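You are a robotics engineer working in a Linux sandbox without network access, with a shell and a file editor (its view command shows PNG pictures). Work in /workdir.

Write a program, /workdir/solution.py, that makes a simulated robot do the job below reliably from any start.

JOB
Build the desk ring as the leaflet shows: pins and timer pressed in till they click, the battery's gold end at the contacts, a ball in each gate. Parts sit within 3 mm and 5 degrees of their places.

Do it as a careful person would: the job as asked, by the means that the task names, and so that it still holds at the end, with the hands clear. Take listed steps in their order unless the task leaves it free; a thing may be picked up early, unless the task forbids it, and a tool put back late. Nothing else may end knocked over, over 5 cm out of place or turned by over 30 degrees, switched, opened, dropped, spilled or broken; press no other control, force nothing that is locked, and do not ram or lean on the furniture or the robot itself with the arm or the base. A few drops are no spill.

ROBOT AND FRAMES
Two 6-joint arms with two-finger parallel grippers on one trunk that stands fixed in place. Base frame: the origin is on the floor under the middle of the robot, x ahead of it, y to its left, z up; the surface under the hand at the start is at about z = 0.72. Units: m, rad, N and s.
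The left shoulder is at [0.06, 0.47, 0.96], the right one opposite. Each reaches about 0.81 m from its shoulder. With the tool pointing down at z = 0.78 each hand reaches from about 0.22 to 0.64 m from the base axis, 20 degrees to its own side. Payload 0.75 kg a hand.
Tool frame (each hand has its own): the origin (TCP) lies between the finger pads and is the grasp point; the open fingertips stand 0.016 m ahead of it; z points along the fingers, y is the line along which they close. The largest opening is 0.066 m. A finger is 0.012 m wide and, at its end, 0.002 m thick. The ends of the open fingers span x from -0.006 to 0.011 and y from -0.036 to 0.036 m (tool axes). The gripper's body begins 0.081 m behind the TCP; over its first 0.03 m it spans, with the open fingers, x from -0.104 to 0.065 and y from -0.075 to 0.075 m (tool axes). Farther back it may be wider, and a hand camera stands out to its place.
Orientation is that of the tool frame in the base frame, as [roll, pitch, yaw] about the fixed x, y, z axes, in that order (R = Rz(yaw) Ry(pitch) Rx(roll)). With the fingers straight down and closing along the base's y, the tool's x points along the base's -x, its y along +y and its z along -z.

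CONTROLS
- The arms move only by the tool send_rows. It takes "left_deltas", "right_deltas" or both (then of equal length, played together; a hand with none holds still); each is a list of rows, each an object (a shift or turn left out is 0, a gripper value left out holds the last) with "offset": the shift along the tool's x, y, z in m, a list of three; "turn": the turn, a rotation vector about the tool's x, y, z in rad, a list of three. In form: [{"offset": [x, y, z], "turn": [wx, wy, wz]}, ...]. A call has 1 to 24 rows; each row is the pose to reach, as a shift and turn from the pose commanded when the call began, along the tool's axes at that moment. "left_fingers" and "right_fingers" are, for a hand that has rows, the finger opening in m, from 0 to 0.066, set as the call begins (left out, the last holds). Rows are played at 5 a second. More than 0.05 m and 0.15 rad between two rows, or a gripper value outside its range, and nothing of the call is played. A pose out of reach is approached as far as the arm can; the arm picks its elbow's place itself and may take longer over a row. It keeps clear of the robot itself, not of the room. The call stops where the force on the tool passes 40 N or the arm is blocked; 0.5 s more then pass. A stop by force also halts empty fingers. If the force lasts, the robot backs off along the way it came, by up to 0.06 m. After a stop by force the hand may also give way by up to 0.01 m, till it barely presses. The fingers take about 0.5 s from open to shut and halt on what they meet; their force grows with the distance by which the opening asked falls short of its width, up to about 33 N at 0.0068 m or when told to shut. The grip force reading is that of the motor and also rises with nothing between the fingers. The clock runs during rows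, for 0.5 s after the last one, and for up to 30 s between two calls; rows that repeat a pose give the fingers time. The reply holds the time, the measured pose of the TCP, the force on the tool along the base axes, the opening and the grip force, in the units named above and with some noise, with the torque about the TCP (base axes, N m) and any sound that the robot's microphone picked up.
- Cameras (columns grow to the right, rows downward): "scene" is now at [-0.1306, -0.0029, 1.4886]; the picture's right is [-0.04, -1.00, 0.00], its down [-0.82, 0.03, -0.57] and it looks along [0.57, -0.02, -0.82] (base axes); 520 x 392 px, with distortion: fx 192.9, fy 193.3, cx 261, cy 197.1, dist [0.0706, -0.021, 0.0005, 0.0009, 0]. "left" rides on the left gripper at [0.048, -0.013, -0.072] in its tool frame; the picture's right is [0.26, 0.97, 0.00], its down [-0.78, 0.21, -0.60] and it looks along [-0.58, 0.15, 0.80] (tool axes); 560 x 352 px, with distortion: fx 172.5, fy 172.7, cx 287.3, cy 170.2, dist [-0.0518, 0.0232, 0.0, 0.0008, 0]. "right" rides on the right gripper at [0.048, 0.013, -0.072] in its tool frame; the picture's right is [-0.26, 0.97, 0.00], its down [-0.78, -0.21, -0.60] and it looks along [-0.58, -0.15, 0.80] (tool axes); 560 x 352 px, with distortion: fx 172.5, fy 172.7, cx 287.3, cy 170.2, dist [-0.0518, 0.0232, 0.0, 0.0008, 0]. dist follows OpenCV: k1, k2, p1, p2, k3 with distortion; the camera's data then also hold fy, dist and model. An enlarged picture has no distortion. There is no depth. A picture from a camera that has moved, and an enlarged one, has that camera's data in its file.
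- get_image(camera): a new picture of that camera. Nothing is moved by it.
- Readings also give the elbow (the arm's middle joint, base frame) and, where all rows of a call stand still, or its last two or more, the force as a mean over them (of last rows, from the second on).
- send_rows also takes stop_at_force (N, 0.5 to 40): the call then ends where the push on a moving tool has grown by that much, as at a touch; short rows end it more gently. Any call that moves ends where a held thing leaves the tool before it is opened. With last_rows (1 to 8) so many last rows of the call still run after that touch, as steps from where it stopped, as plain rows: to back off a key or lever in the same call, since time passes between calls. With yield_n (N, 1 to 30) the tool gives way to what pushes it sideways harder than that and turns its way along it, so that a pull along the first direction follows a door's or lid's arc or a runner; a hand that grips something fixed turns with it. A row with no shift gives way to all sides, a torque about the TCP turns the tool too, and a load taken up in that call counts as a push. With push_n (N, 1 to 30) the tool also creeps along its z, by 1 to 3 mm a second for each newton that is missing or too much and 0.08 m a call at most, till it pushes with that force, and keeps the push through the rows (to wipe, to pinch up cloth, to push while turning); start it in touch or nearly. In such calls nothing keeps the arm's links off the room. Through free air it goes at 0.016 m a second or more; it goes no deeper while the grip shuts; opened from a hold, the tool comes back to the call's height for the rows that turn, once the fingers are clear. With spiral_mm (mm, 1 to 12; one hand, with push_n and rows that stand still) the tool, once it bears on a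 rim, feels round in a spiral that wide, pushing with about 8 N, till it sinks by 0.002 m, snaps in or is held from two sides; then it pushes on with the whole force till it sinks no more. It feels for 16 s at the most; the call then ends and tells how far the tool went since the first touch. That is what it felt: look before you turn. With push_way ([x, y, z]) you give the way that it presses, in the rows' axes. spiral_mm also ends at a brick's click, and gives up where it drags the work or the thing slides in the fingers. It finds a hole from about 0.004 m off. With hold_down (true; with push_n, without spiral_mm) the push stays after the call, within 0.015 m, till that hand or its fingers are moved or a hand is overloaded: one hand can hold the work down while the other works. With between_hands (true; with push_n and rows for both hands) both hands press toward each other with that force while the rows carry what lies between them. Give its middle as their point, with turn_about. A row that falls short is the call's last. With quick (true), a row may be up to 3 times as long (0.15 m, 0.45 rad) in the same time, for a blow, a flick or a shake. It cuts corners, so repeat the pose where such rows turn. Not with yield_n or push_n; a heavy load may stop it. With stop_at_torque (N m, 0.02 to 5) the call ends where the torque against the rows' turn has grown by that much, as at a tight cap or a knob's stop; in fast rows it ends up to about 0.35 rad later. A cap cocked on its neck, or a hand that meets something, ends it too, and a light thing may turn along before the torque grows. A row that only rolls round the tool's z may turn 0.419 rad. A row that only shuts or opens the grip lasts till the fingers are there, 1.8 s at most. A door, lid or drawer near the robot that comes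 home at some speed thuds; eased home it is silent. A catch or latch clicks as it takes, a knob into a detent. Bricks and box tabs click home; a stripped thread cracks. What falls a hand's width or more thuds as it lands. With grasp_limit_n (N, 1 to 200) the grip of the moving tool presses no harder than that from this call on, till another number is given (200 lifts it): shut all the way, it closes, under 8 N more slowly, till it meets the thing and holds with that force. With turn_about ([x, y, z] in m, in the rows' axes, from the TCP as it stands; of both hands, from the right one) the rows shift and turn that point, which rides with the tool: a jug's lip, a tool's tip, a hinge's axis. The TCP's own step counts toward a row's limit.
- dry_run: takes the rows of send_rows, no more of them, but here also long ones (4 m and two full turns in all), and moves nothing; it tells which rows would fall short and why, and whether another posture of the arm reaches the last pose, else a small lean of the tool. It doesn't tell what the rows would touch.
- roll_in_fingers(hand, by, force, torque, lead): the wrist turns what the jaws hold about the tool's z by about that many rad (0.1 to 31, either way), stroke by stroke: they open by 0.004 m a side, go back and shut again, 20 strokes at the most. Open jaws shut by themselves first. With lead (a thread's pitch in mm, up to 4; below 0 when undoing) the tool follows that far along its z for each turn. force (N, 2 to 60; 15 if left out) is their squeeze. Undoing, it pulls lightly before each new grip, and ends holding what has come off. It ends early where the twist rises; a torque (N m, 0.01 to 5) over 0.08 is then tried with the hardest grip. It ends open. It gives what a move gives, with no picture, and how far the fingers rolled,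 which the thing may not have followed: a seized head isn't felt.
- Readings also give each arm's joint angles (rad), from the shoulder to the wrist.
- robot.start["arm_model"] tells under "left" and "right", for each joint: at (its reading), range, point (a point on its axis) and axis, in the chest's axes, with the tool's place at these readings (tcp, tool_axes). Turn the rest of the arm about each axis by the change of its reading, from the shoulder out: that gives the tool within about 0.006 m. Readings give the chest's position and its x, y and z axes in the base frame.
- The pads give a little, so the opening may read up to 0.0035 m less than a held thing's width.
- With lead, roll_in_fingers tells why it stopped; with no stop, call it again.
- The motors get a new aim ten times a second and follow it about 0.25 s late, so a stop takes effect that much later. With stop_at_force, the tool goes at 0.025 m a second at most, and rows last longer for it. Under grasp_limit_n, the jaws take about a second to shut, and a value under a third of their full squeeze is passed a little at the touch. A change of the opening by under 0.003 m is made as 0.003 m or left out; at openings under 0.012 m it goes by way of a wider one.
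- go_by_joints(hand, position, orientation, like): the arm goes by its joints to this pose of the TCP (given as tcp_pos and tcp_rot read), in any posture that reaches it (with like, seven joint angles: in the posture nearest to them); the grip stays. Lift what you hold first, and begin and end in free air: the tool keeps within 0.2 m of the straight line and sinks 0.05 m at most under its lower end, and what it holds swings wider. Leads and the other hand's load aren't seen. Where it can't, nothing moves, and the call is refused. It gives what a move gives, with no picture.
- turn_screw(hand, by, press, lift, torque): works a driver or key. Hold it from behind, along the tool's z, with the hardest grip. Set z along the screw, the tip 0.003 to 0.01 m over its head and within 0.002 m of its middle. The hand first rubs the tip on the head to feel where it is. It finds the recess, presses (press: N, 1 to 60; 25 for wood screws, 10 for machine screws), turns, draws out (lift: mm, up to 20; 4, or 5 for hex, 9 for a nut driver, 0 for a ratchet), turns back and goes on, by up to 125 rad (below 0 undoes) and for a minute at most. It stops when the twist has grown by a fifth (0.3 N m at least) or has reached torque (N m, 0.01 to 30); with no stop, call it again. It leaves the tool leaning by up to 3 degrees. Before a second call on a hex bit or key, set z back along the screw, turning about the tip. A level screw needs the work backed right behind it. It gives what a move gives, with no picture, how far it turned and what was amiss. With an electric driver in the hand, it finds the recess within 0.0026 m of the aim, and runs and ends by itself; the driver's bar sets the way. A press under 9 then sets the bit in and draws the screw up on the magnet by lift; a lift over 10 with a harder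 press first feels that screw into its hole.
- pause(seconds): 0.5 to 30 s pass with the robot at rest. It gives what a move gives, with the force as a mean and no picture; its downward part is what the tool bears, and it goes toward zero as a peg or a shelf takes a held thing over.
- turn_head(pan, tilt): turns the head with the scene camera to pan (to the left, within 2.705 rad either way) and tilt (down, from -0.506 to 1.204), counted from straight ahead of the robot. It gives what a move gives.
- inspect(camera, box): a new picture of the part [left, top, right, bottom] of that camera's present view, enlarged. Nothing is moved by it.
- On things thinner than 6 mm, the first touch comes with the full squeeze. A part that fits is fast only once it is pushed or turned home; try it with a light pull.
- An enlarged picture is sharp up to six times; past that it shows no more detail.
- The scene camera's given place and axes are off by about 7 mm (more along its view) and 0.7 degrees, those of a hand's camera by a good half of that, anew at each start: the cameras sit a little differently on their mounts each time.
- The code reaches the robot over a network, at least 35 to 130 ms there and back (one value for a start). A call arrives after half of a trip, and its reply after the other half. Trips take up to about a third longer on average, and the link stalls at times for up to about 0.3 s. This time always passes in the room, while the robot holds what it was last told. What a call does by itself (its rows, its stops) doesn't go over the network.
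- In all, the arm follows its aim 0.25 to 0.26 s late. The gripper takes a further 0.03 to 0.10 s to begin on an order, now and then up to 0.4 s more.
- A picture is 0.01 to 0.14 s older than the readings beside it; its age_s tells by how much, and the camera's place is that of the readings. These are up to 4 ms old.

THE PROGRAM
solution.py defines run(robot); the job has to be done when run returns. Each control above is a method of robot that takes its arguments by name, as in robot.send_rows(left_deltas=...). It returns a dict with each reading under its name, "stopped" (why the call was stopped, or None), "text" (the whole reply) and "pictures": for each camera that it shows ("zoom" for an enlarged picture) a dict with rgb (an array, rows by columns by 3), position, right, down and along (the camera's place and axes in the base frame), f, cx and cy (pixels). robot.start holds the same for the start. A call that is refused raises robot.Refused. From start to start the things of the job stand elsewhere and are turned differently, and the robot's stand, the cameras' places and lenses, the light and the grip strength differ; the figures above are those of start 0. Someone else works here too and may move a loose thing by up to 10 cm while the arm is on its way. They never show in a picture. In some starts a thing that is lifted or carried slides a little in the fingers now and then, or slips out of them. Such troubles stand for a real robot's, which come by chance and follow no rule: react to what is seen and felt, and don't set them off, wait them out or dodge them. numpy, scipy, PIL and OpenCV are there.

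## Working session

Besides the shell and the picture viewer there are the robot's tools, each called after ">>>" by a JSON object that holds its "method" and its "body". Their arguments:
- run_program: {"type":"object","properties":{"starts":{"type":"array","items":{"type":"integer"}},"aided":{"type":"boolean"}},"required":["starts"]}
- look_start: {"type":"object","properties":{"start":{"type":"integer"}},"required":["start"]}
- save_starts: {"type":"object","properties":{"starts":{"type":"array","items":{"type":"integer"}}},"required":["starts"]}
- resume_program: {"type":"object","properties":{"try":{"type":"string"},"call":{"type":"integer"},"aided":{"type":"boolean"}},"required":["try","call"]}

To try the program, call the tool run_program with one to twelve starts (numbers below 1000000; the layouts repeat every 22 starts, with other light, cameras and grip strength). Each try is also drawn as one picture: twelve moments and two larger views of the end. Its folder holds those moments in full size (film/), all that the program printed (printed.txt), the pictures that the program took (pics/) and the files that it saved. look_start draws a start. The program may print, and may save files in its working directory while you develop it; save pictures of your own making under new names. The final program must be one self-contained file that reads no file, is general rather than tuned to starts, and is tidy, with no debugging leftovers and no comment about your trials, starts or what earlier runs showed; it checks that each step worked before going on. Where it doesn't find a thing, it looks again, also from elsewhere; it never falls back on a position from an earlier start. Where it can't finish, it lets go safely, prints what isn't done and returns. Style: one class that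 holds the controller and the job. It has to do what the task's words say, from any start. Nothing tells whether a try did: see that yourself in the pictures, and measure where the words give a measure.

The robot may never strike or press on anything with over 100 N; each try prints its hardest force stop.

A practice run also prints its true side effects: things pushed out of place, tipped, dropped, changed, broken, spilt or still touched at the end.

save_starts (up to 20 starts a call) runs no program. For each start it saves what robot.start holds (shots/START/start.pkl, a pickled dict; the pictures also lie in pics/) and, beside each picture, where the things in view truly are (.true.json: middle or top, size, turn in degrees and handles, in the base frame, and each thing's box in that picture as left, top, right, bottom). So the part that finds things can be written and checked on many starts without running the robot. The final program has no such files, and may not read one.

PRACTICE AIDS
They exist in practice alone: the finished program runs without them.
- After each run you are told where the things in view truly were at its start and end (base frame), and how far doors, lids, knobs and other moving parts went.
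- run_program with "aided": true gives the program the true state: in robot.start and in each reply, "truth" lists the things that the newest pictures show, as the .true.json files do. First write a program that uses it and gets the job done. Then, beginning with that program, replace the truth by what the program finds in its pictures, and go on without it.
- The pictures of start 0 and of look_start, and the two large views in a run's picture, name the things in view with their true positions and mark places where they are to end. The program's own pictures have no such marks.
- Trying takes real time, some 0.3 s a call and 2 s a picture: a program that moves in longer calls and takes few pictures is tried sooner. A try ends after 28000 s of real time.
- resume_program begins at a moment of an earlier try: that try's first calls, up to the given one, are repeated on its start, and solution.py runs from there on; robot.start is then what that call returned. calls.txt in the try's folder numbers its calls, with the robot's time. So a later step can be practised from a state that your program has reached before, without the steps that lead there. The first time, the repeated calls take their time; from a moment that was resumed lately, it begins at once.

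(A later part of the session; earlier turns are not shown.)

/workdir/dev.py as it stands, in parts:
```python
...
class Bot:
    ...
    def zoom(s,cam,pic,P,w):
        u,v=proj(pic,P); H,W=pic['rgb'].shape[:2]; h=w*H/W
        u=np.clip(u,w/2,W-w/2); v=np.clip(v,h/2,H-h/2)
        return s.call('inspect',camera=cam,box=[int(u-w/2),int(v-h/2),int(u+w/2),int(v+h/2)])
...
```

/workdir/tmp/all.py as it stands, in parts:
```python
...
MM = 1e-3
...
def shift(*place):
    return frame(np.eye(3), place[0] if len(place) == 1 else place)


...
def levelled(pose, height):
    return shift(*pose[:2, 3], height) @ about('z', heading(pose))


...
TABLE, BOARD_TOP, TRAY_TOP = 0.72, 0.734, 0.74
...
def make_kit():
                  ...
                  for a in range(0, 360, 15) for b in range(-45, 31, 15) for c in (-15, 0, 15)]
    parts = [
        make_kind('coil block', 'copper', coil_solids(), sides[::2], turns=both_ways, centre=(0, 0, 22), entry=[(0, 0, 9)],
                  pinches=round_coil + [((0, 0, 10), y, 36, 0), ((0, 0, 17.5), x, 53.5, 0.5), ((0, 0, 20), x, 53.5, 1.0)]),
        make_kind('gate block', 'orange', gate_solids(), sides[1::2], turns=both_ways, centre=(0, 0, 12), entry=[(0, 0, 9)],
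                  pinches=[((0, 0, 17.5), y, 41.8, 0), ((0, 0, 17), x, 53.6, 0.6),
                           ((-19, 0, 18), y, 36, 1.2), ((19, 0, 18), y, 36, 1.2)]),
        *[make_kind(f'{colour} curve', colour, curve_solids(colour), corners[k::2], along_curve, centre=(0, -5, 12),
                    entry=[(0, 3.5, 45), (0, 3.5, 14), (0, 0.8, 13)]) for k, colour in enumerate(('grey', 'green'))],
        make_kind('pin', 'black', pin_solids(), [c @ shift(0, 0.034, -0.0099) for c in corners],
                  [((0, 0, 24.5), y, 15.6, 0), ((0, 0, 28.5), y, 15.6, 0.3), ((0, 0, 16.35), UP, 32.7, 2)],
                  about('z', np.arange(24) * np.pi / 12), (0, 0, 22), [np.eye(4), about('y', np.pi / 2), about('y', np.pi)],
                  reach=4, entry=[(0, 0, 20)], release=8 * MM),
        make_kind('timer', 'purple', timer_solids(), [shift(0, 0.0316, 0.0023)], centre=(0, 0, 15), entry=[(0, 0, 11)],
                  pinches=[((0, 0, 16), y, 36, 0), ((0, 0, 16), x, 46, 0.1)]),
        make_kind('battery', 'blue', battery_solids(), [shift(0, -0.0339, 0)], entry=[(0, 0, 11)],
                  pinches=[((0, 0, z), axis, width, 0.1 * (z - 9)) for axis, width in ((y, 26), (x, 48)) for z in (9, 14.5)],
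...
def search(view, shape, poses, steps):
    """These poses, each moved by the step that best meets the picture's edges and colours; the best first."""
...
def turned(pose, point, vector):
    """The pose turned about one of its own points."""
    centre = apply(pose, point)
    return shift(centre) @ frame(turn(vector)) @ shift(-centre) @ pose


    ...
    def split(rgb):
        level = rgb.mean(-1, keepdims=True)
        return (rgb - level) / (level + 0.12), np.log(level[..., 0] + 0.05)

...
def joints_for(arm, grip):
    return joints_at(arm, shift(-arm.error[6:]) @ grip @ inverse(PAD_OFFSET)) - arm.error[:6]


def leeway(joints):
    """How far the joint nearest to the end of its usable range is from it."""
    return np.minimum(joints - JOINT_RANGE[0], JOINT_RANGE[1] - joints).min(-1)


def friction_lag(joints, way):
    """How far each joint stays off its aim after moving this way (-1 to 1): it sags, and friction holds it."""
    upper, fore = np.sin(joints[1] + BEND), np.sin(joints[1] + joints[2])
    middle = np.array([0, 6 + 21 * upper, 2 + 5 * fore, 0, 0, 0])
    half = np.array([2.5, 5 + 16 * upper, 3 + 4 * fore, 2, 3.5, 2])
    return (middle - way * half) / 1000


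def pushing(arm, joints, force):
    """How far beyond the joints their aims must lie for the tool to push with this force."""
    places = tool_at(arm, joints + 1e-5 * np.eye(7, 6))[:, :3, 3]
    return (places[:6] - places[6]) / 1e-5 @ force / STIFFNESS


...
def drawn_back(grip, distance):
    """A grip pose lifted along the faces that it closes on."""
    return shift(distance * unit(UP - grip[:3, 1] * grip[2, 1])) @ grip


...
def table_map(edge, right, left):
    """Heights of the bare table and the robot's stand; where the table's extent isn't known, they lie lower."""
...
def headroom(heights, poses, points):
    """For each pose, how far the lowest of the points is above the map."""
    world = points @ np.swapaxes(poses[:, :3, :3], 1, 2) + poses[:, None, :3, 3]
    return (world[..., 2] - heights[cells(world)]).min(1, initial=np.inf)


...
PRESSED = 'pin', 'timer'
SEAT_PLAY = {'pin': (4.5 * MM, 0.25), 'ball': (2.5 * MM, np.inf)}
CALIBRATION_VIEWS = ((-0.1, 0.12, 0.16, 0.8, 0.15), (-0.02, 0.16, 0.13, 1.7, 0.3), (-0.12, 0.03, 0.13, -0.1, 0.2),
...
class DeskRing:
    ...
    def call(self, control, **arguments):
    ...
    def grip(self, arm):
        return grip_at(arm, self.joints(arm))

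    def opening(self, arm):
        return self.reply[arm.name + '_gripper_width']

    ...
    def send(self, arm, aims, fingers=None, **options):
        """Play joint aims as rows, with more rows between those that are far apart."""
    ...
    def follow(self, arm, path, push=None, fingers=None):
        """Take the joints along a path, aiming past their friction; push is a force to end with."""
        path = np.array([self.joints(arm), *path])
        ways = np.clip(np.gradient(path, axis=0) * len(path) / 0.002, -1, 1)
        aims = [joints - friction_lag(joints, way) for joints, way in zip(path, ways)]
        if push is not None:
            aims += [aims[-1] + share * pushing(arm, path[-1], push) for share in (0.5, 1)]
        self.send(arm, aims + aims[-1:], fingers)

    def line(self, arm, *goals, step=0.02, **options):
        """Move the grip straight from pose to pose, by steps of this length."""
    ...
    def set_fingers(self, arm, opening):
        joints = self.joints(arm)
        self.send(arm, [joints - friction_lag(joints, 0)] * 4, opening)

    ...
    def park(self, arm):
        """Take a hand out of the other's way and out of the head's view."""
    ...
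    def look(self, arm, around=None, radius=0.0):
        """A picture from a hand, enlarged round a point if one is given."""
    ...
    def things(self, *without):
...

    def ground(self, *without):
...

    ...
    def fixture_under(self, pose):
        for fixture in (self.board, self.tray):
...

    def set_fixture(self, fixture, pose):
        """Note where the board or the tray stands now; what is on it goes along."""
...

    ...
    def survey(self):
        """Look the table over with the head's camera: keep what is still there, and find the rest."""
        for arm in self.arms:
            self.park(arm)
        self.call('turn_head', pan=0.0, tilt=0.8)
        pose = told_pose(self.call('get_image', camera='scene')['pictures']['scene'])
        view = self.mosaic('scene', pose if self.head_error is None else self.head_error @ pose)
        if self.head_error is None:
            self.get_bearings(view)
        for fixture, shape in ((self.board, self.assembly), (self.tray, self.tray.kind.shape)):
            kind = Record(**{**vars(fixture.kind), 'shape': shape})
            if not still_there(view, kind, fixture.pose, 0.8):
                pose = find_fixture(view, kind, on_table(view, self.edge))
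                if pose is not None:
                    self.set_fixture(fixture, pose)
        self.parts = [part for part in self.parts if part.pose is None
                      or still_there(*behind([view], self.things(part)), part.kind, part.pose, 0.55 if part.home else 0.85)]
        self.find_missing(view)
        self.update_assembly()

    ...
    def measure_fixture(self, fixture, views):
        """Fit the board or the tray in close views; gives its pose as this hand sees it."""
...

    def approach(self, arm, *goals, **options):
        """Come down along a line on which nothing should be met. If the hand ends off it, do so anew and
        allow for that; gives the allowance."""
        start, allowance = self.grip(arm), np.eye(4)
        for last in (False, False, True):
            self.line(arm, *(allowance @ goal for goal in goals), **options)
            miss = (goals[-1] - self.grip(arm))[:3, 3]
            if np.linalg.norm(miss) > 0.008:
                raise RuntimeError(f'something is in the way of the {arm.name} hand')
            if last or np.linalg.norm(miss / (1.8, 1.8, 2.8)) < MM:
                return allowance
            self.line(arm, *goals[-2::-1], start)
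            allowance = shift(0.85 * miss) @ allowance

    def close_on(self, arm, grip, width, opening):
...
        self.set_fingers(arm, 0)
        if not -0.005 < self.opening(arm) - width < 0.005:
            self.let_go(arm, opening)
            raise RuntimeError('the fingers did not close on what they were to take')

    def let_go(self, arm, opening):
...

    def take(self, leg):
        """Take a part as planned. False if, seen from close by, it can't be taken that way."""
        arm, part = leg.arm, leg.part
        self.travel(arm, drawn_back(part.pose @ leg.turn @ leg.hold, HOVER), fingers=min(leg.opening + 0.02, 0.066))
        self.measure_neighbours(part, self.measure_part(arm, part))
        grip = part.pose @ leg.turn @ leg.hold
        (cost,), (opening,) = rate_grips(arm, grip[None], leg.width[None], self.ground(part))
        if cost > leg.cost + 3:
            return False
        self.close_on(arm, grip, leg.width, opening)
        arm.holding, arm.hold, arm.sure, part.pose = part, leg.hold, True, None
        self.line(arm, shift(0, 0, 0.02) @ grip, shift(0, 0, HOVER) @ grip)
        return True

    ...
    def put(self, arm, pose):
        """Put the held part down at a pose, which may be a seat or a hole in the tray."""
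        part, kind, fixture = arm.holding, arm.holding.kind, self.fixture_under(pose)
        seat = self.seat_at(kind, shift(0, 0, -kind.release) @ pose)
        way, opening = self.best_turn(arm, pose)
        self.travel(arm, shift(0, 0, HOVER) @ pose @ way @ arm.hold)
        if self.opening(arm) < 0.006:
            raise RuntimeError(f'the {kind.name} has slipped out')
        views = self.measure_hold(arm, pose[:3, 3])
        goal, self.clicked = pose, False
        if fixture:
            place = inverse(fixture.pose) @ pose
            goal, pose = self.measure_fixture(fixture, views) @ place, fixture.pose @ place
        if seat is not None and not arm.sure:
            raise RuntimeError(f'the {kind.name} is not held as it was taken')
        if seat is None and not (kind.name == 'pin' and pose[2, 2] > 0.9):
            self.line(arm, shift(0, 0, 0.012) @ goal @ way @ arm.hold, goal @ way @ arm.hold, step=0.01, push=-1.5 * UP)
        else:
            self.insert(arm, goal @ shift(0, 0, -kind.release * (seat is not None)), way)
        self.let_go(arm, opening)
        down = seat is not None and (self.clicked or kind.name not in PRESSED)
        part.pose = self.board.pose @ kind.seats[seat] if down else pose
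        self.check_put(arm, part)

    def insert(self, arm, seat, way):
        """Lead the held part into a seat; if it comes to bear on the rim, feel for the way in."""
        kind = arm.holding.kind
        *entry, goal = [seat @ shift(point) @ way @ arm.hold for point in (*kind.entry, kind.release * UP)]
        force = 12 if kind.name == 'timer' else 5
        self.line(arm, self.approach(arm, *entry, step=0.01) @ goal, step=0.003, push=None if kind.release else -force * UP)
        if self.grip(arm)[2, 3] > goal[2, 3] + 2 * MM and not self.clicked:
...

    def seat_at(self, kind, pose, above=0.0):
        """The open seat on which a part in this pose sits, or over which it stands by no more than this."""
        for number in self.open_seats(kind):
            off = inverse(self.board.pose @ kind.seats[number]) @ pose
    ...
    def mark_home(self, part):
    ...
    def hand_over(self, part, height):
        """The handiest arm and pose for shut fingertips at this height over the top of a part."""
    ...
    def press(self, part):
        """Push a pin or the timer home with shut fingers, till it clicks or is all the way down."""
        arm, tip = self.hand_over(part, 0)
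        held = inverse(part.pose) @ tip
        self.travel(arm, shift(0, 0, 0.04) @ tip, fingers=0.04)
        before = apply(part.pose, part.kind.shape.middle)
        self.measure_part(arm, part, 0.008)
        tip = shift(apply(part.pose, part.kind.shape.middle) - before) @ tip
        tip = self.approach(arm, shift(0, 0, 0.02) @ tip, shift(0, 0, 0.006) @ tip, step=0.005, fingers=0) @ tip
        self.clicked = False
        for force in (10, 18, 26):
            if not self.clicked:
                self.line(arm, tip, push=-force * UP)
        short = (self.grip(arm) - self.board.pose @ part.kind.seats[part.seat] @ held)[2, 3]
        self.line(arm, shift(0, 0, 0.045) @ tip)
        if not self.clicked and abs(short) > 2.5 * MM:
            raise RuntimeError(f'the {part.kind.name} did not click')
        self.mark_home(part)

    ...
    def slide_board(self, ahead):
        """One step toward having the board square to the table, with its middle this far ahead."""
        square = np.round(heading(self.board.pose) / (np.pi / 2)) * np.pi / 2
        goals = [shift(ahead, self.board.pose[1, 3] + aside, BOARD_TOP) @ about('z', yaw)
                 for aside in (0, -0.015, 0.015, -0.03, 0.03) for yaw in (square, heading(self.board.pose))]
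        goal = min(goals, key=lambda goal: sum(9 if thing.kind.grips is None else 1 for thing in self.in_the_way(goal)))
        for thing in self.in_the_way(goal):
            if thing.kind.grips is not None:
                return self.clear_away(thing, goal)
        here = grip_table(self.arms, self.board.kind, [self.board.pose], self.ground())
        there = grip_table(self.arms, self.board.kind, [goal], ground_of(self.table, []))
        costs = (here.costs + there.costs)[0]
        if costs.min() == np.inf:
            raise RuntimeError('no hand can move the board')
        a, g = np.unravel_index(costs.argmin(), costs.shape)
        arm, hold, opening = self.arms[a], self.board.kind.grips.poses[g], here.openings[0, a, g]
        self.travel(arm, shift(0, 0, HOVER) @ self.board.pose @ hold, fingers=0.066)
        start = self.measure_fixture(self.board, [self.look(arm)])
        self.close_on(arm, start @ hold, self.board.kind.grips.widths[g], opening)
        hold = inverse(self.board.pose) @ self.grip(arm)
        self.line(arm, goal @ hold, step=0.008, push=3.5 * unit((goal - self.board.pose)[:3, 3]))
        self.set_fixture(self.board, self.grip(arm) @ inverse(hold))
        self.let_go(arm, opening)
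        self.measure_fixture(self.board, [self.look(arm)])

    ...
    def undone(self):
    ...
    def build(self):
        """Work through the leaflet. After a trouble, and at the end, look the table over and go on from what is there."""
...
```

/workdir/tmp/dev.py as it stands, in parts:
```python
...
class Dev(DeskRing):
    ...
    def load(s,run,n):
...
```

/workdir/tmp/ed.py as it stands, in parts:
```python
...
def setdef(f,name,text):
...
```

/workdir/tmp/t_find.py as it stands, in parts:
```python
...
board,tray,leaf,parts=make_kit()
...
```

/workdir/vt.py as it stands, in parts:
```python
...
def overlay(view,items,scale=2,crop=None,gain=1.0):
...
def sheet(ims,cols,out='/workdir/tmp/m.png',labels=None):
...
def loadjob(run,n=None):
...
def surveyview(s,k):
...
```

View /workdir/tmp/m.png

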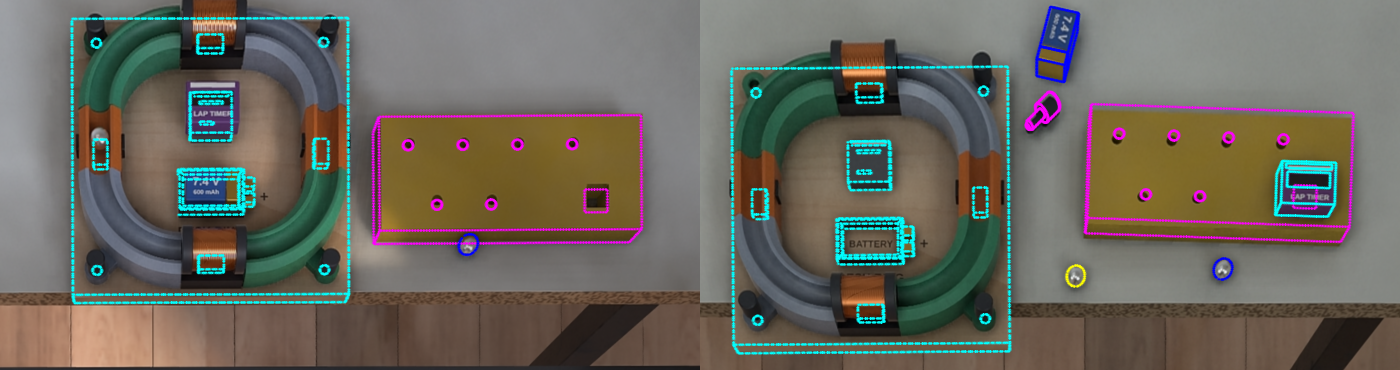

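```bash
cd /workdir; sh() { awk -v a=$2 -v b=$3 '{n=substr($1,2)+0} n>=a&&n<=b' runs/$1/log.txt | grep -v "neighbours" | cut -c1-${4:-135}; }; declare -f sh | sed 's/^sh/lg/' > tmp/lg.sh; . tmp/lg.sh; lg 021_start26 66 76; echo; lg 021_start26 238 286; echo; lg 021_start26 455 466
```

```text
[67 35s]   fit#8 part coil block q0.75 n331 [ 0.2 -0.3  0.9][-0.1  0.2  0. ]
[67 36s]   fit#9 fixture board q0.77 n693 [-0.2 -0.6  0.6][-0.   0.1  0.1]
[67 36s] PUT coil block seat 1 [0.3 0.3 0.1][-0.1  0.1 -0.1]
[67 38s] LEG coil block right cost 5.7 from [ 646.5 -166.9  720. ] tilt 23 w 32.0 hold [ 3.2 -3.5 40.2] to [425.  60. 734.]
[68 38s]   travel right [ 625.2 -165.8  817.6] [-5.2 -0.7 -4.1][-0.3  0.6 -0.4]
[70 38s]   fit#10 part coil block q0.69 n400 [-0.8 -1.7 -0.8][-0.7 -2.4 -0. ]
[71 38s]   line approach [-1.5 -0.5 -1.5][-0.   0.2 -0.3] F [-4.3 -3.2  1.7] w46.0 
[72 38s]   line approach [-1.  -1.3 -4.3][-0.4  0.2 -0. ] F [-0.1 -0.8 -1.4] w46.0 
[73 38s]   line approach [-1.7 -1.  -0.1][ 0.1  0.2 -0.2] F [-4.5 -3.1  1.7] w46.0 
[76 38s]   line let_go [-1.2 -2.8 -3.7][-0.2  0.5 -0.1] F [ 5.3  2.3 -1.9] w45.8 
[76 38s] TROUBLE the fingers did not close on what they were to take

[238 59s]   line approach [ 0.3 -1.3  1.2][ 0.1  0.2 -0.5] F [-2.7 -0.4  1.5] w50.0 
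[240 59s]   line take [-1.6 -0.6 -2.9][0.1 0.5 0.2] F [-1.   0.3 -2.6] w36.3 
[241 59s]   travel left [301.2  57.8 824. ] [ 0.7  2.4 -1.2][ 0.2  0.  -0.1]
[243 59s]   fit#60 hold green curve q0.79 n450 [-2.7  2.4 -1.4][-0.1 -0.4 -2.4]
[243 60s]   fit#61 fixture board q0.70 n501 [ 1.9 -1.6  0.5][ 0.2 -0.1  0.2]
[244 60s]   line approach [ 0.7 -1.3  2.9][-0.1  0.1 -0. ] F [ 0.5 -0.6 -0.8] w35.9 
[245 60s]   line approach [ 0.8  2.  -3.2][ 0.4  0.1 -0.1] F [ 1.1 -2.7 -2.2] w35.9 
[246 60s]   line approach [-1.7 -3.5  6.8][-0.6 -0.1 -0. ] F [-3.5 -0.5  5. ] w35.9 
[247 60s]   line approach [-0.9 -1.  -4.4][0.4 0.2 0.1] F [ 2.2 -4.4 -1.9] w35.3 
[248 60s]   line approach [ 2.1 -7.5 15.5][-1.5 -1.  -0.2] F [-1.8 -1.4 16.4] w35.3 
[248 60s] TROUBLE something is in the way of the left hand
[249 60s]   line travel [-1.  -0.3 -4.3][ 0.5  0.4 -0.1] F [ 0.6  0.6 -3.2] w35.3 
[250 60s]   travel left [ 300.  600. 1030.] [-1.2 -2.6 -5.4][-0.5  0.8  0. ]
[261 62s] SURVEY edge 0.255 board [379.1 133.2] -90 missing [] [('batt', 296, 465, 720), ('time', 335, -243, 740), ('pin', 452, -60, 72
[262 62s]   travel left [306.1  54.  825.4] [-0.9 -1.1 -2. ][ 0.2  0.3 -0. ]
[264 62s]   fit#62 hold green curve q0.58 n450 [-1.2  1.1  0. ][19.7 17.9 -0.3]
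[264 63s]   fit#63 fixture board q0.66 n496 [0.3 0.1 0.8][ 0.2 -0.  -0.1]
[265 63s]   line approach [ 2.6 -6.4 10.3][-1.4 -0.8 -0.5] F [-2.5  0.9 12.3] w35.5 
[265 63s] TROUBLE something is in the way of the left hand
[266 63s]   line travel [-0.5  1.6 -5.4][ 0.5  0.3 -0.1] F [-0.3  0.3 -3.1] w35.5 
[267 63s]   travel left [ 300.  600. 1030.] [-0.2 -1.1 -7.8][-0.5  1.6  0. ]
[278 65s] SURVEY edge 0.255 board [379.4 133.4] -90 missing [] [('batt', 296, 465, 720), ('time', 335, -243, 740), ('pin', 452, -60, 72
[279 65s]   travel left [476.  370.6 811.7] [-0.5  1.6 -1.2][ 0.3 -0.   0.2]
[281 66s]   fit#64 hold green curve q0.32 n450 [-1.9 -0.3 -9. ][ 11.7 -20.1  -3.1]
[282 66s]   line put [ 4.  -0.7  2.8][-0.2 -0.8 -0.4] F [-0.5  1.6  5.7] w35.3 [-0.  -0.  -1.5]
[284 66s]   line let_go [-0.9  0.1 -1.4][ 0.1 -0.1  0. ] F [-0.3  0.4 -1.2] w50.3 
[286 66s]   fit#65 part green curve q0.70 n450 [9.3 0.6 0.4][-0.6 -0.4 -5.5]
[286 66s] PUT green curve seat None [ 19.8 161.  -13.6][-0.8  0.1 69.1]
[286 66s] LEG green curve left cost 0.1 from [481.8 370.1 720.5] tilt 1 w 36.3 hold [-11.   -0.9  30. ] to [303.4  56.4 734. ]

[455 112s]   fit#116 part pin q0.69 n146 [-1.2  0.6  1.5][-0.2 -0.3  3.4]
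[456 112s]   line approach [ 1.2 -1.1  0.7][0.3 0.2 0.1] F [-0.5  0.   1.7] w0.0 
[457 112s]   !! send_rows False heard: snap
[457 112s]   line press [ 0.5  2.3 -6.3][0.7 0.  0.4] F [ 2.3 -2.1  9.9] w0.0 [ -0.  -0. -10.]
[458 112s]   line press [-2.8  0.1 -0.2][ 0.2  0.3 -0.3] F [ 0.4 -0.7 -1.7] w0.0 
[459 112s]   travel left [277.  232.6 820.9] [-1.  -2.3 -1.1][ 0.1  0.1 -0.2]
[461 112s]   fit#117 part pin q0.60 n148 [-1.3  0.   0.2][-1.3  1.1  5.9]
[462 112s]   line approach [-0.2 -1.2  1.3][-0.  -0.  -0.2] F [ 0.7 -0.3  1.3] w0.0 
[463 112s]   line press [-2.2  0.9 -1.7][-0. -0. -0.] F [ 0.2 -1.7 12.9] w0.0 [ -0.  -0. -10.]
[464 112s]   line press [-0.8  2.9 -1.4][ 0.6  0.5 -0. ] F [ 1.2 -1.1  5.4] w0.0 [ -0.  -0. -18.]
[465 112s]   line press [-2.6  4.3 -2.3][0.5 0.5 0.3] F [ 2.7 -0.4 14.6] w0.0 [ -0.  -0. -26.]
[466 112s]   line press [-0.7  2.  -1.9][ 0.3  0.4 -0.2] F [-0.3  0.3 -3.2] w0.0 
[466 112s] TROUBLE the pin did not click
```

```bash
cd /workdir; . tmp/lg.sh; grep SURVEY runs/021_start26/log.txt | head -2 | grep -o "'coil', [-0-9]*, [-0-9]*" | tr '\n' ' '; echo; grep SURVEY runs/021_start25/log.txt | cut -c1-90 | head -3; lg 021_start25 343 365 | head; echo; lg 021_start25 455 527 | grep -v "SURVEY\|travel"; python - <<'EOF'
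from vt import *
s=loadjob('021_start25',20+30); v=surveyview(s,0)
a=overlay(v,[(t.kind.shape,t.pose) for t in s.things() if t.seat is None and t.kind.name=='pin'],1)[250:750,800:1300]
import re
F=[f for f in sorted(glob.glob(s.dir+'/pics/*zoom.png'),key=lambda f:int(f.split('/')[-1].split('_')[0]))]
sheet([a],1)
EOF
```

```text
'coil', 523, -295 'coil', 647, -167 'coil', 640, -221 
[13 36s] SURVEY edge 0.296 board [476.9  62. ] -89 missing ['pin'] [('gree', 473, 294, 720
[377 125s] SURVEY edge 0.296 board [412.5  65.9] -89 missing [] [('batt', 360, 462, 720), 
[476 136s] SURVEY edge 0.296 board [412.9  66.4] -89 missing [] [('ball', 327, -212, 728),
[343 106s]   line approach [-2.2  0.4 -5. ][ 0.1  0.1 -0.2] F [ 5.8 -2.1 -2.8] w14.5 
[344 106s]   line approach [-3.5  0.8 -3.8][ 0.4  0.5 -0.4] F [-5.   2.1  1.1] w14.5 
[345 106s]   line insert [-3.8  0.9 -3.3][ 0.2  0.5 -0.4] F [-9.9  5.5  5.4] w14.5 None
[347 106s]   line let_go [-1.4  0.6 -4.9][ 0.5 -0.  -0.2] F [ 2.9 -1.1 -2.3] w25.5 
[349 106s]   fit#96 part pin q0.69 n146 [-0.8  0.4  1.2][ 0.2  0.4 -3. ]
[349 107s]   fit#97 fixture board q0.75 n597 [-0.7 -0.   0.5][-0.1 -0.1  0.3]
[349 107s] PUT pin seat 1 [ 0.3 -0.1  8.7][ 0.3  0.4 -3.3]
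[350 107s]   travel left [ 300.  600. 1030.] [ 0.6  0.8 -5.6][-0.4  0.6 -0. ]
[351 107s]   travel right [ 420. -220.  980.] [ 0.2 -0.4 -0.1][-0.2  0.3  0.2]
[358 112s]   travel right [ 300. -600. 1030.] [ 1.1 -1.  -4.7][ 0.5  0.7 -0.2]

[456 133s]   fit#116 part battery q0.64 n183 [-0.  -0.7 -0.3][0.5 0.1 0.3]
[457 133s]   line approach [-4.1 -1.1 -4.1][-0.3  0.6 -0.3] F [-2.4  0.6  1.5] w62.0 
[458 133s]   line approach [-3.4 -1.6 -7. ][-0.1  0.6 -0.6] F [-0.5 -0.1 -3.3] w62.0 
[459 133s]   line approach [-5.4 -0.9 -4.9][-0.1  0.9 -0.6] F [-3.  -0.6  2.6] w62.0 
[460 133s]   line approach [-1.1 -1.  -5. ][-0.2  0.4 -0.2] F [ 0.9  0.8 -3.7] w62.0 
[461 133s]   line approach [-4.1 -0.1 -5. ][-0.2  0.6 -0.2] F [-3.1  0.5  2.5] w62.0 
[463 133s]   !! send_rows True stopped in row 7 (left hand): the held thing left the tool; CM
[463 133s] TROUBLE the left arm was stopped: stopped in row 7 (left hand): the held thing left the tool; the commanded pose is now the 
[476 136s] TROUBLE a battery has slipped out
[487 139s] LEG battery left cost 0.6 from [357.  463.1 720. ] tilt 0 w 26.0 hold [ 0.  0. 27.] to [379.1  65.7 735.5]
[490 139s]   fit#117 part battery q0.75 n173 [-3.7 -1.3 -0.6][-4.2  1.3  0.3]
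[491 139s]   line approach [ 1.4 -0.6  0.9][-0.2 -0.2 -0. ] F [-2.   0.   1.5] w40.0 
[493 139s]   line take [-1.2 -0.6 -1.6][-0.1  0.3 -0.1] F [ 0.  -0.3 -3.1] w25.0 
[496 140s]   fit#118 hold battery q0.76 n144 [0.4 0.  0.3][ 0.7 -0.1  0.6]
[496 140s]   fit#119 fixture board q0.68 n650 [-0.7 -1.6  1.1][-0.   0.  -0.2]
[497 140s]   line approach [-0.7 -0.7 -0.8][-0.2  0.1  0. ] F [-0.2 -0.4  1.3] w25.0 
[498 140s]   line insert [ 0.   0.4 -0.5][0.1 0.1 0. ] F [-1.3  1.3  0.6] w25.0 None
[500 140s]   line let_go [-0.7  1.  -3.8][ 0.3  0.  -0.1] F [ 0.1  0.4 -2.5] w40.0 
[502 141s]   fit#120 part battery q0.70 n159 [-0.6  0.3 -0.5][ 0.4 -0.1 -0.1]
[502 141s]   fit#121 fixture board q0.65 n709 [-0.2 -0.1  0.2][-0.   0.1  0.1]
[502 141s] PUT battery seat 0 [-0.4  0.6 -0.8][ 0.4 -0.1 -0.2]
[502 141s] LEG ball right cost 3.2 from [ 361.3 -193.1  748. ] tilt 0 w 16.0 hold [ 0.  0. 13.] to [414.  -32.3 763.9]
[507 142s]   fit#122 part ball q0.75 n28 [-2.   0.7 -0. ][-0.1 -0.1 -1.1]
[508 142s]   line approach [-1.4  0.4 -1.2][0.1 0.1 0.1] F [ 0.2 -0.1  1.1] w29.7 
[510 142s]   line take [-3.2 -0.7 -5.1][-0.1  0.6  0.1] F [-0.7  0.4 -2.9] w14.3 
[513 142s]   fit#125 hold ball q0.75 n21 [0.1 1.  1.6][ 0.7  0.  -0. ]
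[513 143s]   fit#126 fixture board q0.69 n709 [-0.4  1.1  0.9][0.1 0.  0.1]
[514 143s]   line approach [-2.9  0.8 -2. ][0.2 0.1 0.1] F [1.1 0.5 0.9] w14.3 
[515 143s]   line approach [-2.6 -0.1 -5.6][-0.2  0.4  0. ] F [ 0.3  0.7 -2.6] w14.3 
[516 143s]   line approach [-2.8 -0.8 -4.3][-0.3  0.5  0.1] F [-2.9 -2.5  0.1] w14.3 
[517 143s]   line approach [-1.7 -0.1 -5.1][-0.2  0.4  0. ] F [-0.1 -0.6 -2.3] w14.3 
[518 143s]   line approach [-1.7  0.4 -1.1][ 0.3  0.4 -0.1] F [-1.4 -2.4  1.9] w14.3 
[519 143s]   line insert [-1.4  1.7 -0.1][ 0.4  0.2 -0. ] F [-1.  -0.7  1.1] w14.3 None
[520 143s]   !! send_rows False the right : [-0.0057, -0.0025, 0.001]
[523 143s]   line let_go [-0.3 -0.5 -3.9][-0.2  0.2  0.1] F [ 0.1 -0.1 -2. ] w22.2 
[525 143s]   fit#127 part ball q0.92 n30 [ 0.2  0.7 -0.7][-0.   0.   0.9]
[525 143s]   fit#128 fixture board q0.63 n722 [0.2 0.8 0.6][ 0.1 -0.1  0.1]
[525 143s] PUT ball seat 1 [-0.  -0.  -1.1][-0.1  0.1  0.8]
[525 144s] LEG ball right cost 13.8 from [ 326.7 -212.3  728. ] tilt 30 w 16.0 hold [ 0.  0. 13.] to [410.  15. 742.]
```

```bash
cd /workdir; cat > tmp/an21.py <<'EOF'
import re,glob,sys,numpy as np
np.set_printoptions(precision=1,suppress=True,linewidth=200)
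for d in sorted(glob.glob(f'runs/{sys.argv[1]}*')):
    L=open(d+'/log.txt').read().split('\n'); E={'left':[],'right':[]}; prev=''
    for l in L:
        m=re.search(r'travel (\w+) \[([^\]]*)\]',l)
        if m: arm=m.group(1); p=np.array(m.group(2).split(),float); r=np.hypot(p[0]-60,abs(p[1]-(470 if arm=='left' else -470)))
        m=re.search(r'line approach \[([^\]]*)\]\[([^\]]*)\]',l)
        if m and 'line approach' not in prev: E[arm].append([r,*map(float,m.group(1).split()),*map(float,m.group(2).split())])
        prev=l
    for a,e in E.items():
        e=np.array(e)
        if len(e)<5: continue
        for nm,s in (('near',e[:,0]<400),('far ',e[:,0]>=400)):
            if s.sum()>1: print(d[-2:],a[0],nm,s.sum(),'mean',e[s,1:4].mean(0),'sd',e[s,1:4].std(0),'maxxy',np.hypot(e[s,1],e[s,2]).max().round(1))
EOF
python tmp/an21.py 021
```

```text
22 l far  9 mean [ 0.3 -0.2 -1.6] sd [1.3 1.3 1.2] maxxy 2.6
22 r near 4 mean [-0.   0.1  0.4] sd [0.7 1.1 1.1] maxxy 2.0
22 r far  24 mean [-0.  -0.  -0.9] sd [1.  0.9 1.2] maxxy 2.3
24 l near 2 mean [1.3 0.  1.4] sd [0.9 0.6 0.7] maxxy 2.3
24 l far  17 mean [ 0.2  0.  -0.4] sd [0.8 0.8 1. ] maxxy 1.8
24 r far  17 mean [ 0.2  0.3 -0.5] sd [1.  1.  1.3] maxxy 2.7
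25 l near 6 mean [-1.4 -0.5 -0.9] sd [1.8 0.4 1.7] maxxy 4.2
25 l far  19 mean [-0.9  0.2 -1.2] sd [1.2 0.6 1.3] maxxy 3.1
25 r near 2 mean [-0.1  0.   0.4] sd [0.5 0.4 0.1] maxxy 0.7
25 r far  18 mean [-0.  -0.3 -0.5] sd [1.  0.7 1.1] maxxy 3.0
26 l near 7 mean [ 0.3 -0.5  0.6] sd [0.8 0.9 0.6] maxxy 2.3
26 l far  26 mean [ 0.  -0.3  0. ] sd [1.  1.6 2.6] maxxy 6.9
26 r far  16 mean [-0.5 -0.2 -0.1] sd [0.9 1.3 1.3] maxxy 3.1
```

```bash
cd /workdir; cat > tmp/e6.py <<'EOF'
from tmp.ed import *
rep('h',"""            aims += [aims[-1] + share * pushing(arm, path[-1], push) for share in (0.5, 1)]
""","""            extra = pushing(arm, path[-1], push)
            pushed = path[-1] + extra - friction_lag(path[-1], np.clip(extra / 0.002, -1, 1))
            aims += [(aims[-1] + pushed) / 2, pushed]
""","'ball': (2.5 * MM, np.inf)}","'battery': (3 * MM, 4 * DEG), 'ball': (2.5 * MM, np.inf)}")
rep('c',"entry=[(0, 3.5, 45), (0, 3.5, 14), (0, 0.8, 13)]","entry=[(0, 7, 47), (0, 7, 17), (0, 3.5, 15.5), (0, 0.7, 14.5)]")
setdef('i','approach','''
    def approach(self, arm, *goals, **options):
        """Come down along a line on which nothing should be met. Empty fingers that end beside it come down anew."""
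        start, allowance = self.grip(arm), np.eye(4)
        for last in (arm.holding, False, True):
            self.line(arm, *(allowance @ goal for goal in goals), **options)
            miss = (goals[-1] - self.grip(arm))[:3, 3]
            if np.linalg.norm(miss) > 0.008 or miss[2] < -0.0045:
                raise RuntimeError(f'something is in the way of the {arm.name} hand')
            if last or np.linalg.norm(miss[:2]) < 2.4 * MM:
                return
            self.line(arm, start)
            allowance = shift(0.6 * miss) @ allowance
''')
setdef('i','insert','''
    def insert(self, arm, seat, way):
        """Lead the held part into a seat; if it comes to bear on the rim, feel for the way in."""
        kind = arm.holding.kind
        *entry, goal = [seat @ shift(point) @ way @ arm.hold for point in (*kind.entry, kind.release * UP)]
        force = 12 if kind.name == 'timer' else 5
        self.approach(arm, *entry, step=0.01)
        self.line(arm, goal, step=0.003, push=None if kind.release else -force * UP)
        short = (self.grip(arm) - goal)[2, 3]
        if short > (3 if kind.release else 2) * MM and kind.name != 'ball' and not self.clicked:
            self.send(arm, [arm.aim] * 2, push_n=force + 5, spiral_mm=4, push_way=(-self.grip(arm)[2, :3]).tolist())
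''')
setdef('i','close_on','''
    def reach_for(self, arm, grip, opening):
        self.approach(arm, drawn_back(grip, 0.035), drawn_back(grip, 0.004), grip, step=0.01, fingers=opening)

    def close_on(self, arm, width, opening):
        self.set_fingers(arm, 0)
        if abs(self.opening(arm) - width) > 0.005:
            self.let_go(arm, opening)
            raise RuntimeError('the fingers did not close on what they were to take')
''')
rep('i',"        self.close_on(arm, grip, leg.width, opening)\n","        self.reach_for(arm, grip, opening)\n        self.close_on(arm, leg.width, opening)\n",
"""        start = self.measure_fixture(self.board, [self.look(arm)])
        self.close_on(arm, start @ hold, self.board.kind.grips.widths[g], opening)
""","""        self.reach_for(arm, self.measure_fixture(self.board, [self.look(arm)]) @ hold, opening)
        self.measure_fixture(self.board, [self.look(arm)])
        self.close_on(arm, self.board.kind.grips.widths[g], opening)
""","        tip = self.approach(arm, shift(0, 0, 0.02) @ tip, shift(0, 0, 0.006) @ tip, step=0.005, fingers=0) @ tip\n","        self.approach(arm, shift(0, 0, 0.02) @ tip, shift(0, 0, 0.006) @ tip, step=0.005, fingers=0)\n",
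"""        if self.opening(arm) < 0.006:
            arm.holding, self.parts = None, [other for other in self.parts if other is not part]
            raise RuntimeError(f'a {part.kind.name} has slipped out')
        goals =""","""        goals =""",
"""            self.park(arm)
        self.call('turn_head'""","""            self.park(arm)
            if arm.holding and self.opening(arm) < 0.006:
                self.parts, arm.holding = [part for part in self.parts if part is not arm.holding], None
        self.call('turn_head'""")
EOF
python tmp/e6.py; cat tmp/t_find.py | head -40; ls tmp/det*.pkl | tr '\n' ' '; python -c "
import pickle; d=pickle.load(open('tmp/det24.pkl','rb')); print(type(d), d.keys() if hasattr(d,'keys') else len(d))"
```

```text
__name__='x'
exec(open('/workdir/tmp/mk_over.py').read())
board,tray,leaf,parts=make_kit()
NAME={'coil block':'coil block','gate block':'gate block','grey curve':'grey ring curve','green curve':'green ring curve','pin':'ring pin','timer':'lap timer','battery':'battery pack','ball':'runner ball'}
for s in map(int,sys.argv[1:]):
    o,T=load_over(s); t0=time.time(); free=o.shown.copy(); things=[]; out=f'{s}:'
    X=find_fixture(o,board,free,rise=.015,lean=.012)
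    tb=[t for t in T if t['name']=='ring board'][0]; B=shift(tb['centre'])@about('z',tb['yaw']*DEG)
    g=fit([o],board.shape,X,[.01,.01,.012,.012,.012,.1],(2,1.5,1,1)); out+=f' b{merit(o,board,g):.2f}'
    o.pose=B@inverse(g.pose)@o.pose; things.append(Record(kind=board,pose=B))
    edge=near_edge(o,B); out+=f' e{B[0,3]-edge:.3f}'
    free&=on_plane(o,np.indices(o.size).T,TABLE)[:,0].reshape(free.shape)>edge
    things.append(Record(kind=tray,pose=find_fixture(o,tray,free)))
    X=find_leaflet(o,leaf,B); out+=f' l{fit([o],leaf.shape,X,[1e-4]*6,(1,)).quality:.2f}'
    heights=ground_of(np.full(MAP_SIZE,TABLE,np.float32),things)[0]
    things.append(Record(kind=leaf,pose=X)); free&=~cover(o,apply(X,leaf.shape.triangles),6)
    for th in things[:2]:
        free&=~cover(o,apply(th.pose,th.kind.shape.triangles[th.kind.shape.colours!=th.kind.colour]))
    for kind in [parts[k] for k in (3,0,1,6,5,2,4,7)]:
        out+=f' |{kind.name[:3]}'
        for f in find_parts(o,kind,len(kind.seats),things,free,heights):
            c=apply(f.pose,kind.shape.middle); d=min([np.linalg.norm(c[:2]-t['centre'][:2]) for t in T if t['name']==NAME[kind.name]]+[9])
            out+=f' {f.merit*100:.0f}'+('' if d<.007 else f'({d*1e3:.0f})' if d<.03 else '(-)')
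            things.append(Record(kind=kind,pose=f.pose)); free&=~cover(o,apply(f.pose,kind.shape.triangles))
    print(out,f'{time.time()-t0:.0f}s',flush=True)
    o.hiding=[(things[1].kind.shape,things[1].pose)]
    Image.fromarray(overlay(o,[(t.kind.shape,t.pose) for t in things],1)).save(f'tmp/det{s}.png')
    pickle.dump(dict(things=[(t.kind.name,t.pose) for t in things],edge=edge,cam=o.pose),open(f'tmp/det{s}.pkl','wb'))
tmp/det22.pkl tmp/det23.pkl tmp/det24.pkl tmp/det25.pkl tmp/det26.pkl tmp/det27.pkl tmp/det28.pkl tmp/det29.pkl tmp/det30.pkl tmp/det31.pkl tmp/det32.pkl tmp/det33.pkl tmp/det34.pkl tmp/det35.pkl tmp/det36.pkl tmp/det37.pkl tmp/det38.pkl tmp/det39.pkl tmp/det40.pkl tmp/det41.pkl <class 'dict'> dict_keys(['things', 'edge', 'cam'])
```

```bash
cd /workdir; cat > tmp/sym.py <<'EOF'
import os; os.environ['OMP_NUM_THREADS']='1'
from vt import *
import time,traceback
cv2.setNumThreads(1)
class Sym(DeskRing):
    def __init__(s,n,seed=0):
        super().__init__(Record(start={})); D=pickle.load(open(f'/workdir/tmp/det{n}.pkl','rb')); s.K={k.name:k for k in s.kinds}; s.n=n
        s.rng=np.random.default_rng(n+100*seed); s.out=[]; s.edge=D['edge']; s.G={a.name:np.eye(4) for a in s.arms}; s.w=.066
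        for name,X in D['things']:
            if name in s.K: s.parts.append(Record(kind=s.K[name],pose=X,seat=None,home=False,examined=False))
            else: getattr(s,name).pose=levelled(X,BOARD_TOP) if name=='board' else X
        ys=[t.pose[1,3] for t in s.things()]; s.table=table_map(s.edge,min(ys)-.03,max(ys)+.03)
        for a in s.arms: a.calibrated=True; a.error=s.rng.normal(0,1,9)*[.015,.002,.002,.025,.02,.035,.006,.006,.001]; a.parked=True
    def grip(s,a): return s.G[a.name]
    def opening(s,a): return s.w
    def travel(s,a,g,fingers=None):
        for b in s.arms: b.parked=b is not a
        s.G[a.name]=g
        if leeway(joints_for(a,g))<-.05: s.out.append('REACH!')
    def line(s,a,*g,**k):
        s.G[a.name]=g[-1]
        if leeway(joints_for(a,g[-1]))<-.05: s.out.append('reach!')
    def park(s,a): a.parked=True
    def survey(s): pass
    def scan(s,a): pass
    def look(s,*a): return None
    def set_fingers(s,*a): pass
    def send(s,*a,**k): pass
    def jit(s,X,mid,t,r): return turned(shift(*s.rng.normal(0,t,2),0)@X,mid,(0,0,s.rng.normal(0,r)))
    def measure_part(s,a,p,reach=0):
        if s.fixture_under(p.pose) is not s.board and s.seat_at(p.kind,p.pose,.01) is None:
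            X=s.jit(p.pose,p.kind.shape.middle,1.5*MM,.06 if p.kind.name=='pin' else .02); H=s.ground(p)[1]
            if headroom(H,X[None],p.kind.footing)[0]>=min(headroom(H,p.pose[None],p.kind.footing)[0],0)-MM: p.pose=X
    def measure_neighbours(s,*a): pass
    def measure_fixture(s,f,v): s.set_fixture(f,s.jit(f.pose,np.zeros(3),.7*MM,.001)); return f.pose
    def measure_hold(s,a,around): a.hold=a.hold@shift(*s.rng.normal(0,.8*MM,3)*[1,0,1]); a.sure=True
    def close_on(s,a,w,o): s.w=w-MM
    def press(s,p): s.hand_over(p,0); s.out.append('P'); s.mark_home(p)
    def take(s,leg):
        ok=super().take(leg); s.out.append(f"{leg.part.kind.name[:3]}{leg.arm.name[0].upper()}{leg.cost:.0f}"+('' if ok else 'x')); return ok
    def examine(s,p): s.out.append('E'); super().examine(p)
    def slide_board(s,x): s.out.append('B'); super().slide_board(x)
    def note(s,t):
        s.out.append(f'<{str(t)[:34]}>'); s.troubles+=3
        for a in s.arms:
            if not a.parked: a.mishaps.append(s.grip(a))
        s.dump()
    def survey(s):
        for a in s.arms: a.parked=True
    def dump(s): pickle.dump(dict(fix=[t.pose for t in(s.board,s.tray,s.leaflet)],parts=[{**vars(p),'kind':p.kind.name} for p in s.parts],err=[a.error for a in s.arms]),open(f'/workdir/tmp/sym{s.n}.pkl','wb'))
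    def restore(s):
        D=pickle.load(open(f'/workdir/tmp/sym{s.n}.pkl','rb'))
        for t,X in zip((s.board,s.tray,s.leaflet),D['fix']): t.pose=X
        s.parts=[Record(**{**p,'kind':s.K[p['kind']]}) for p in D['parts']]
        for a,e in zip(s.arms,D['err']): a.error=e
        return s
def topdown(s,extra=()):
    H=s.ground()[0][200:850,150:1350][::-1,::-1]; im=cv2.applyColorMap(np.clip((H-.71)*4500,0,255).astype(np.uint8),cv2.COLORMAP_TURBO)[...,::-1]; return np.ascontiguousarray(im)
if __name__=='__main__':
    for n in sys.argv[2:]:
        t=time.time(); s=Sym(int(n),int(sys.argv[1]))
        try: s.build()
        except Exception: s.out.append(traceback.format_exc()[-300:])
        o=[x for k,x in enumerate(s.out) if not(x[0]=='<' and x in s.out[:k])]
        print(n,'OK ' if not s.undone() else 'FAIL',f'{time.time()-t:.0f}s',' '.join(o)[:420],flush=True)
EOF
cat > tmp/symall.sh <<'EOF'
cd /workdir; seed=$1; shift; L=${@:-$(seq 22 41)}
echo $L | tr ' ' '\n' | xargs -P2 -n1 python tmp/sym.py $seed | sort > tmp/sym.txt; cat tmp/sym.txt
EOF
timeout 570 bash tmp/symall.sh 0
```

```text
22 OK  28s B coiR1 coiR1 gatR1 gatR1 greL4 greR2 greL7 greL1 greL2 pinR3 pinR0 pinR0 pinR8 pinR6x pinR7 P P P P timR0 P batL2 balR3 balR8
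23 OK  65s B coiR4 coiL0 coiR5 gatR1 gatL0 gatR7 gatL4 greL3 greL4 greL0 greL0 pinR4 pinR9 pinR7 pinR10 pinR10 pinR10 pinL9 pinR11 pinL7 P P B P P timR7 timL3 P batL1 balR4 balL5
24 OK  68s B batL5 B batR3 B pinL8 B pinR6 B coiR8 coiL0 coiR8 coiL0 gatR1 gatR4 gatL0 greL2 greL4 greL0 greL0 pinR4 pinR7 pinR12 pinL8 pinR17 pinL6 P P B P P timR6 timL4 P batR8 batL2 balL3 balR5 balL3
25 OK  52s B coiR4 coiL1 coiR3 gatR0 gatR5 gatL0 greL6 greL4 greL0 greL0 greL0 pinR3 pinR9 pinL6 pinR11 pinL9 pinR11 pinL9x pinL9 P P P P timR2 P batL1 balR3 balR14 balL3
26 OK  49s B coiR2 coiL0 coiR6 coiL0 gatR1 gatR2 gatL0 greL0 greL2 greL0 greL0 pinR3 pinL4 pinR10 pinL9 pinR10 pinL8 P P P P timR2 timL0 P batL1 balR5 balL3 balR5
27 OK  13s B coiR1 coiR3 gatR2 gatL0 gatR0 greL0 greL6 greR3 greL1 greL1 pinR4 pinR1 pinR0 pinR0 P P P P timR2 P batL1 balR5 balR3
28 OK  24s B coiR1 coiR1 gatR1 gatR0 greL0 greL7 greR2 greL1 greL2 pinR4 pinR0 pinR0 pinR8 pinR6 P P P P timR3 P batL3 balR4 balR3
29 OK  41s B batL9 B batL7 B coiR1 coiR0 gatR2 gatL0 gatR0 greL0 greL7 greL4 greL0 greL0 pinR1 pinR7 pinR11 pinR7 pinR12 pinR5 P P P P timR0 P batL1 balR5 balR3
30 OK  50s B coiR0 coiR1 gatR1 gatR0 greL1 greL5 greR1 greL3 greR1 greL0 pinR9 pinR9 pinL6 pinR10 pinR8 pinR12 pinR7 P P P P timR0 P batL3 batR1 balR3 balR3
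31 FAIL 10s B batR2 B coiR3 coiR7 gatR1 gatR3 gatL0 greL13 greR5 <no hand can get a grey curve to it>
32 FAIL 9s B coiR2 coiR2 gatR2 gatL0 gatR5 greL16 greL8 greR6 <no hand can get a grey curve to it>
33 FAIL 5s B coiR4 coiL0 <no hand can get a coil block to it>
34 OK  39s B coiR0 coiR0 gatR1 gatR0 greL1 greL4 greR0 greL2 greR0 greL0 pinR1 pinR8 pinR10 pinR8 pinR10 pinR7 P P P P timR0 P batL3 batR1 balR3 balR4
35 OK  27s B coiR0 coiR0 gatR0 gatR1 greL0 greL3 greR1 greL1 greL3 greR1 pinR1 pinR0 pinR8 pinR11 pinR7 P P P P timR1 P batL1 balR3 balR3
36 FAIL 20s B coiR1 coiR5 gatR2 gatL0 gatR0 greL4 greL0 greL0 greL0 pinR1 pinR0 pinR9 pinL7 <no hand can get a pin to its place>
37 OK  23s B coiR1 coiR2 gatR2 gatR0 greL0 greL7 greR4 greL0 greL2 pinR3 pinR4 pinR0 pinR0 P P P P timR0 P batL1 balR3 balR5
38 OK  34s B coiR3 coiR0 gatR0 gatR3 gatL0 greL8 greR6 greL1 greL0 greL3 greL0 pinR1 pinR4 pinR5 pinR10 pinL8 P P P P timR3 P batL1 balR6 balL3 balR3
39 FAIL 7s B coiR2 coiR8 gatR3 gatR4 greR7 <no hand can get a grey curve to it>
40 FAIL 23s B coiR0 coiR2 coiL0 gatR1 gatR1 greL0 greL0 greL6 greL0 pinR1 pinR0 pinR0 pinR9 pinR7 P P P P timR0 P batL1 balR4 <no hand can get a ball to its plac>
41 OK  33s B coiR4 coiR4 gatR3 gatL0 gatR0 greL13 greR6 greL0 greL0 greL3 greL1 pinR1 pinR5 pinR5 pinR10 pinL8 P P B P P timR2 P batL1 balR8 balL4 balR3
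```

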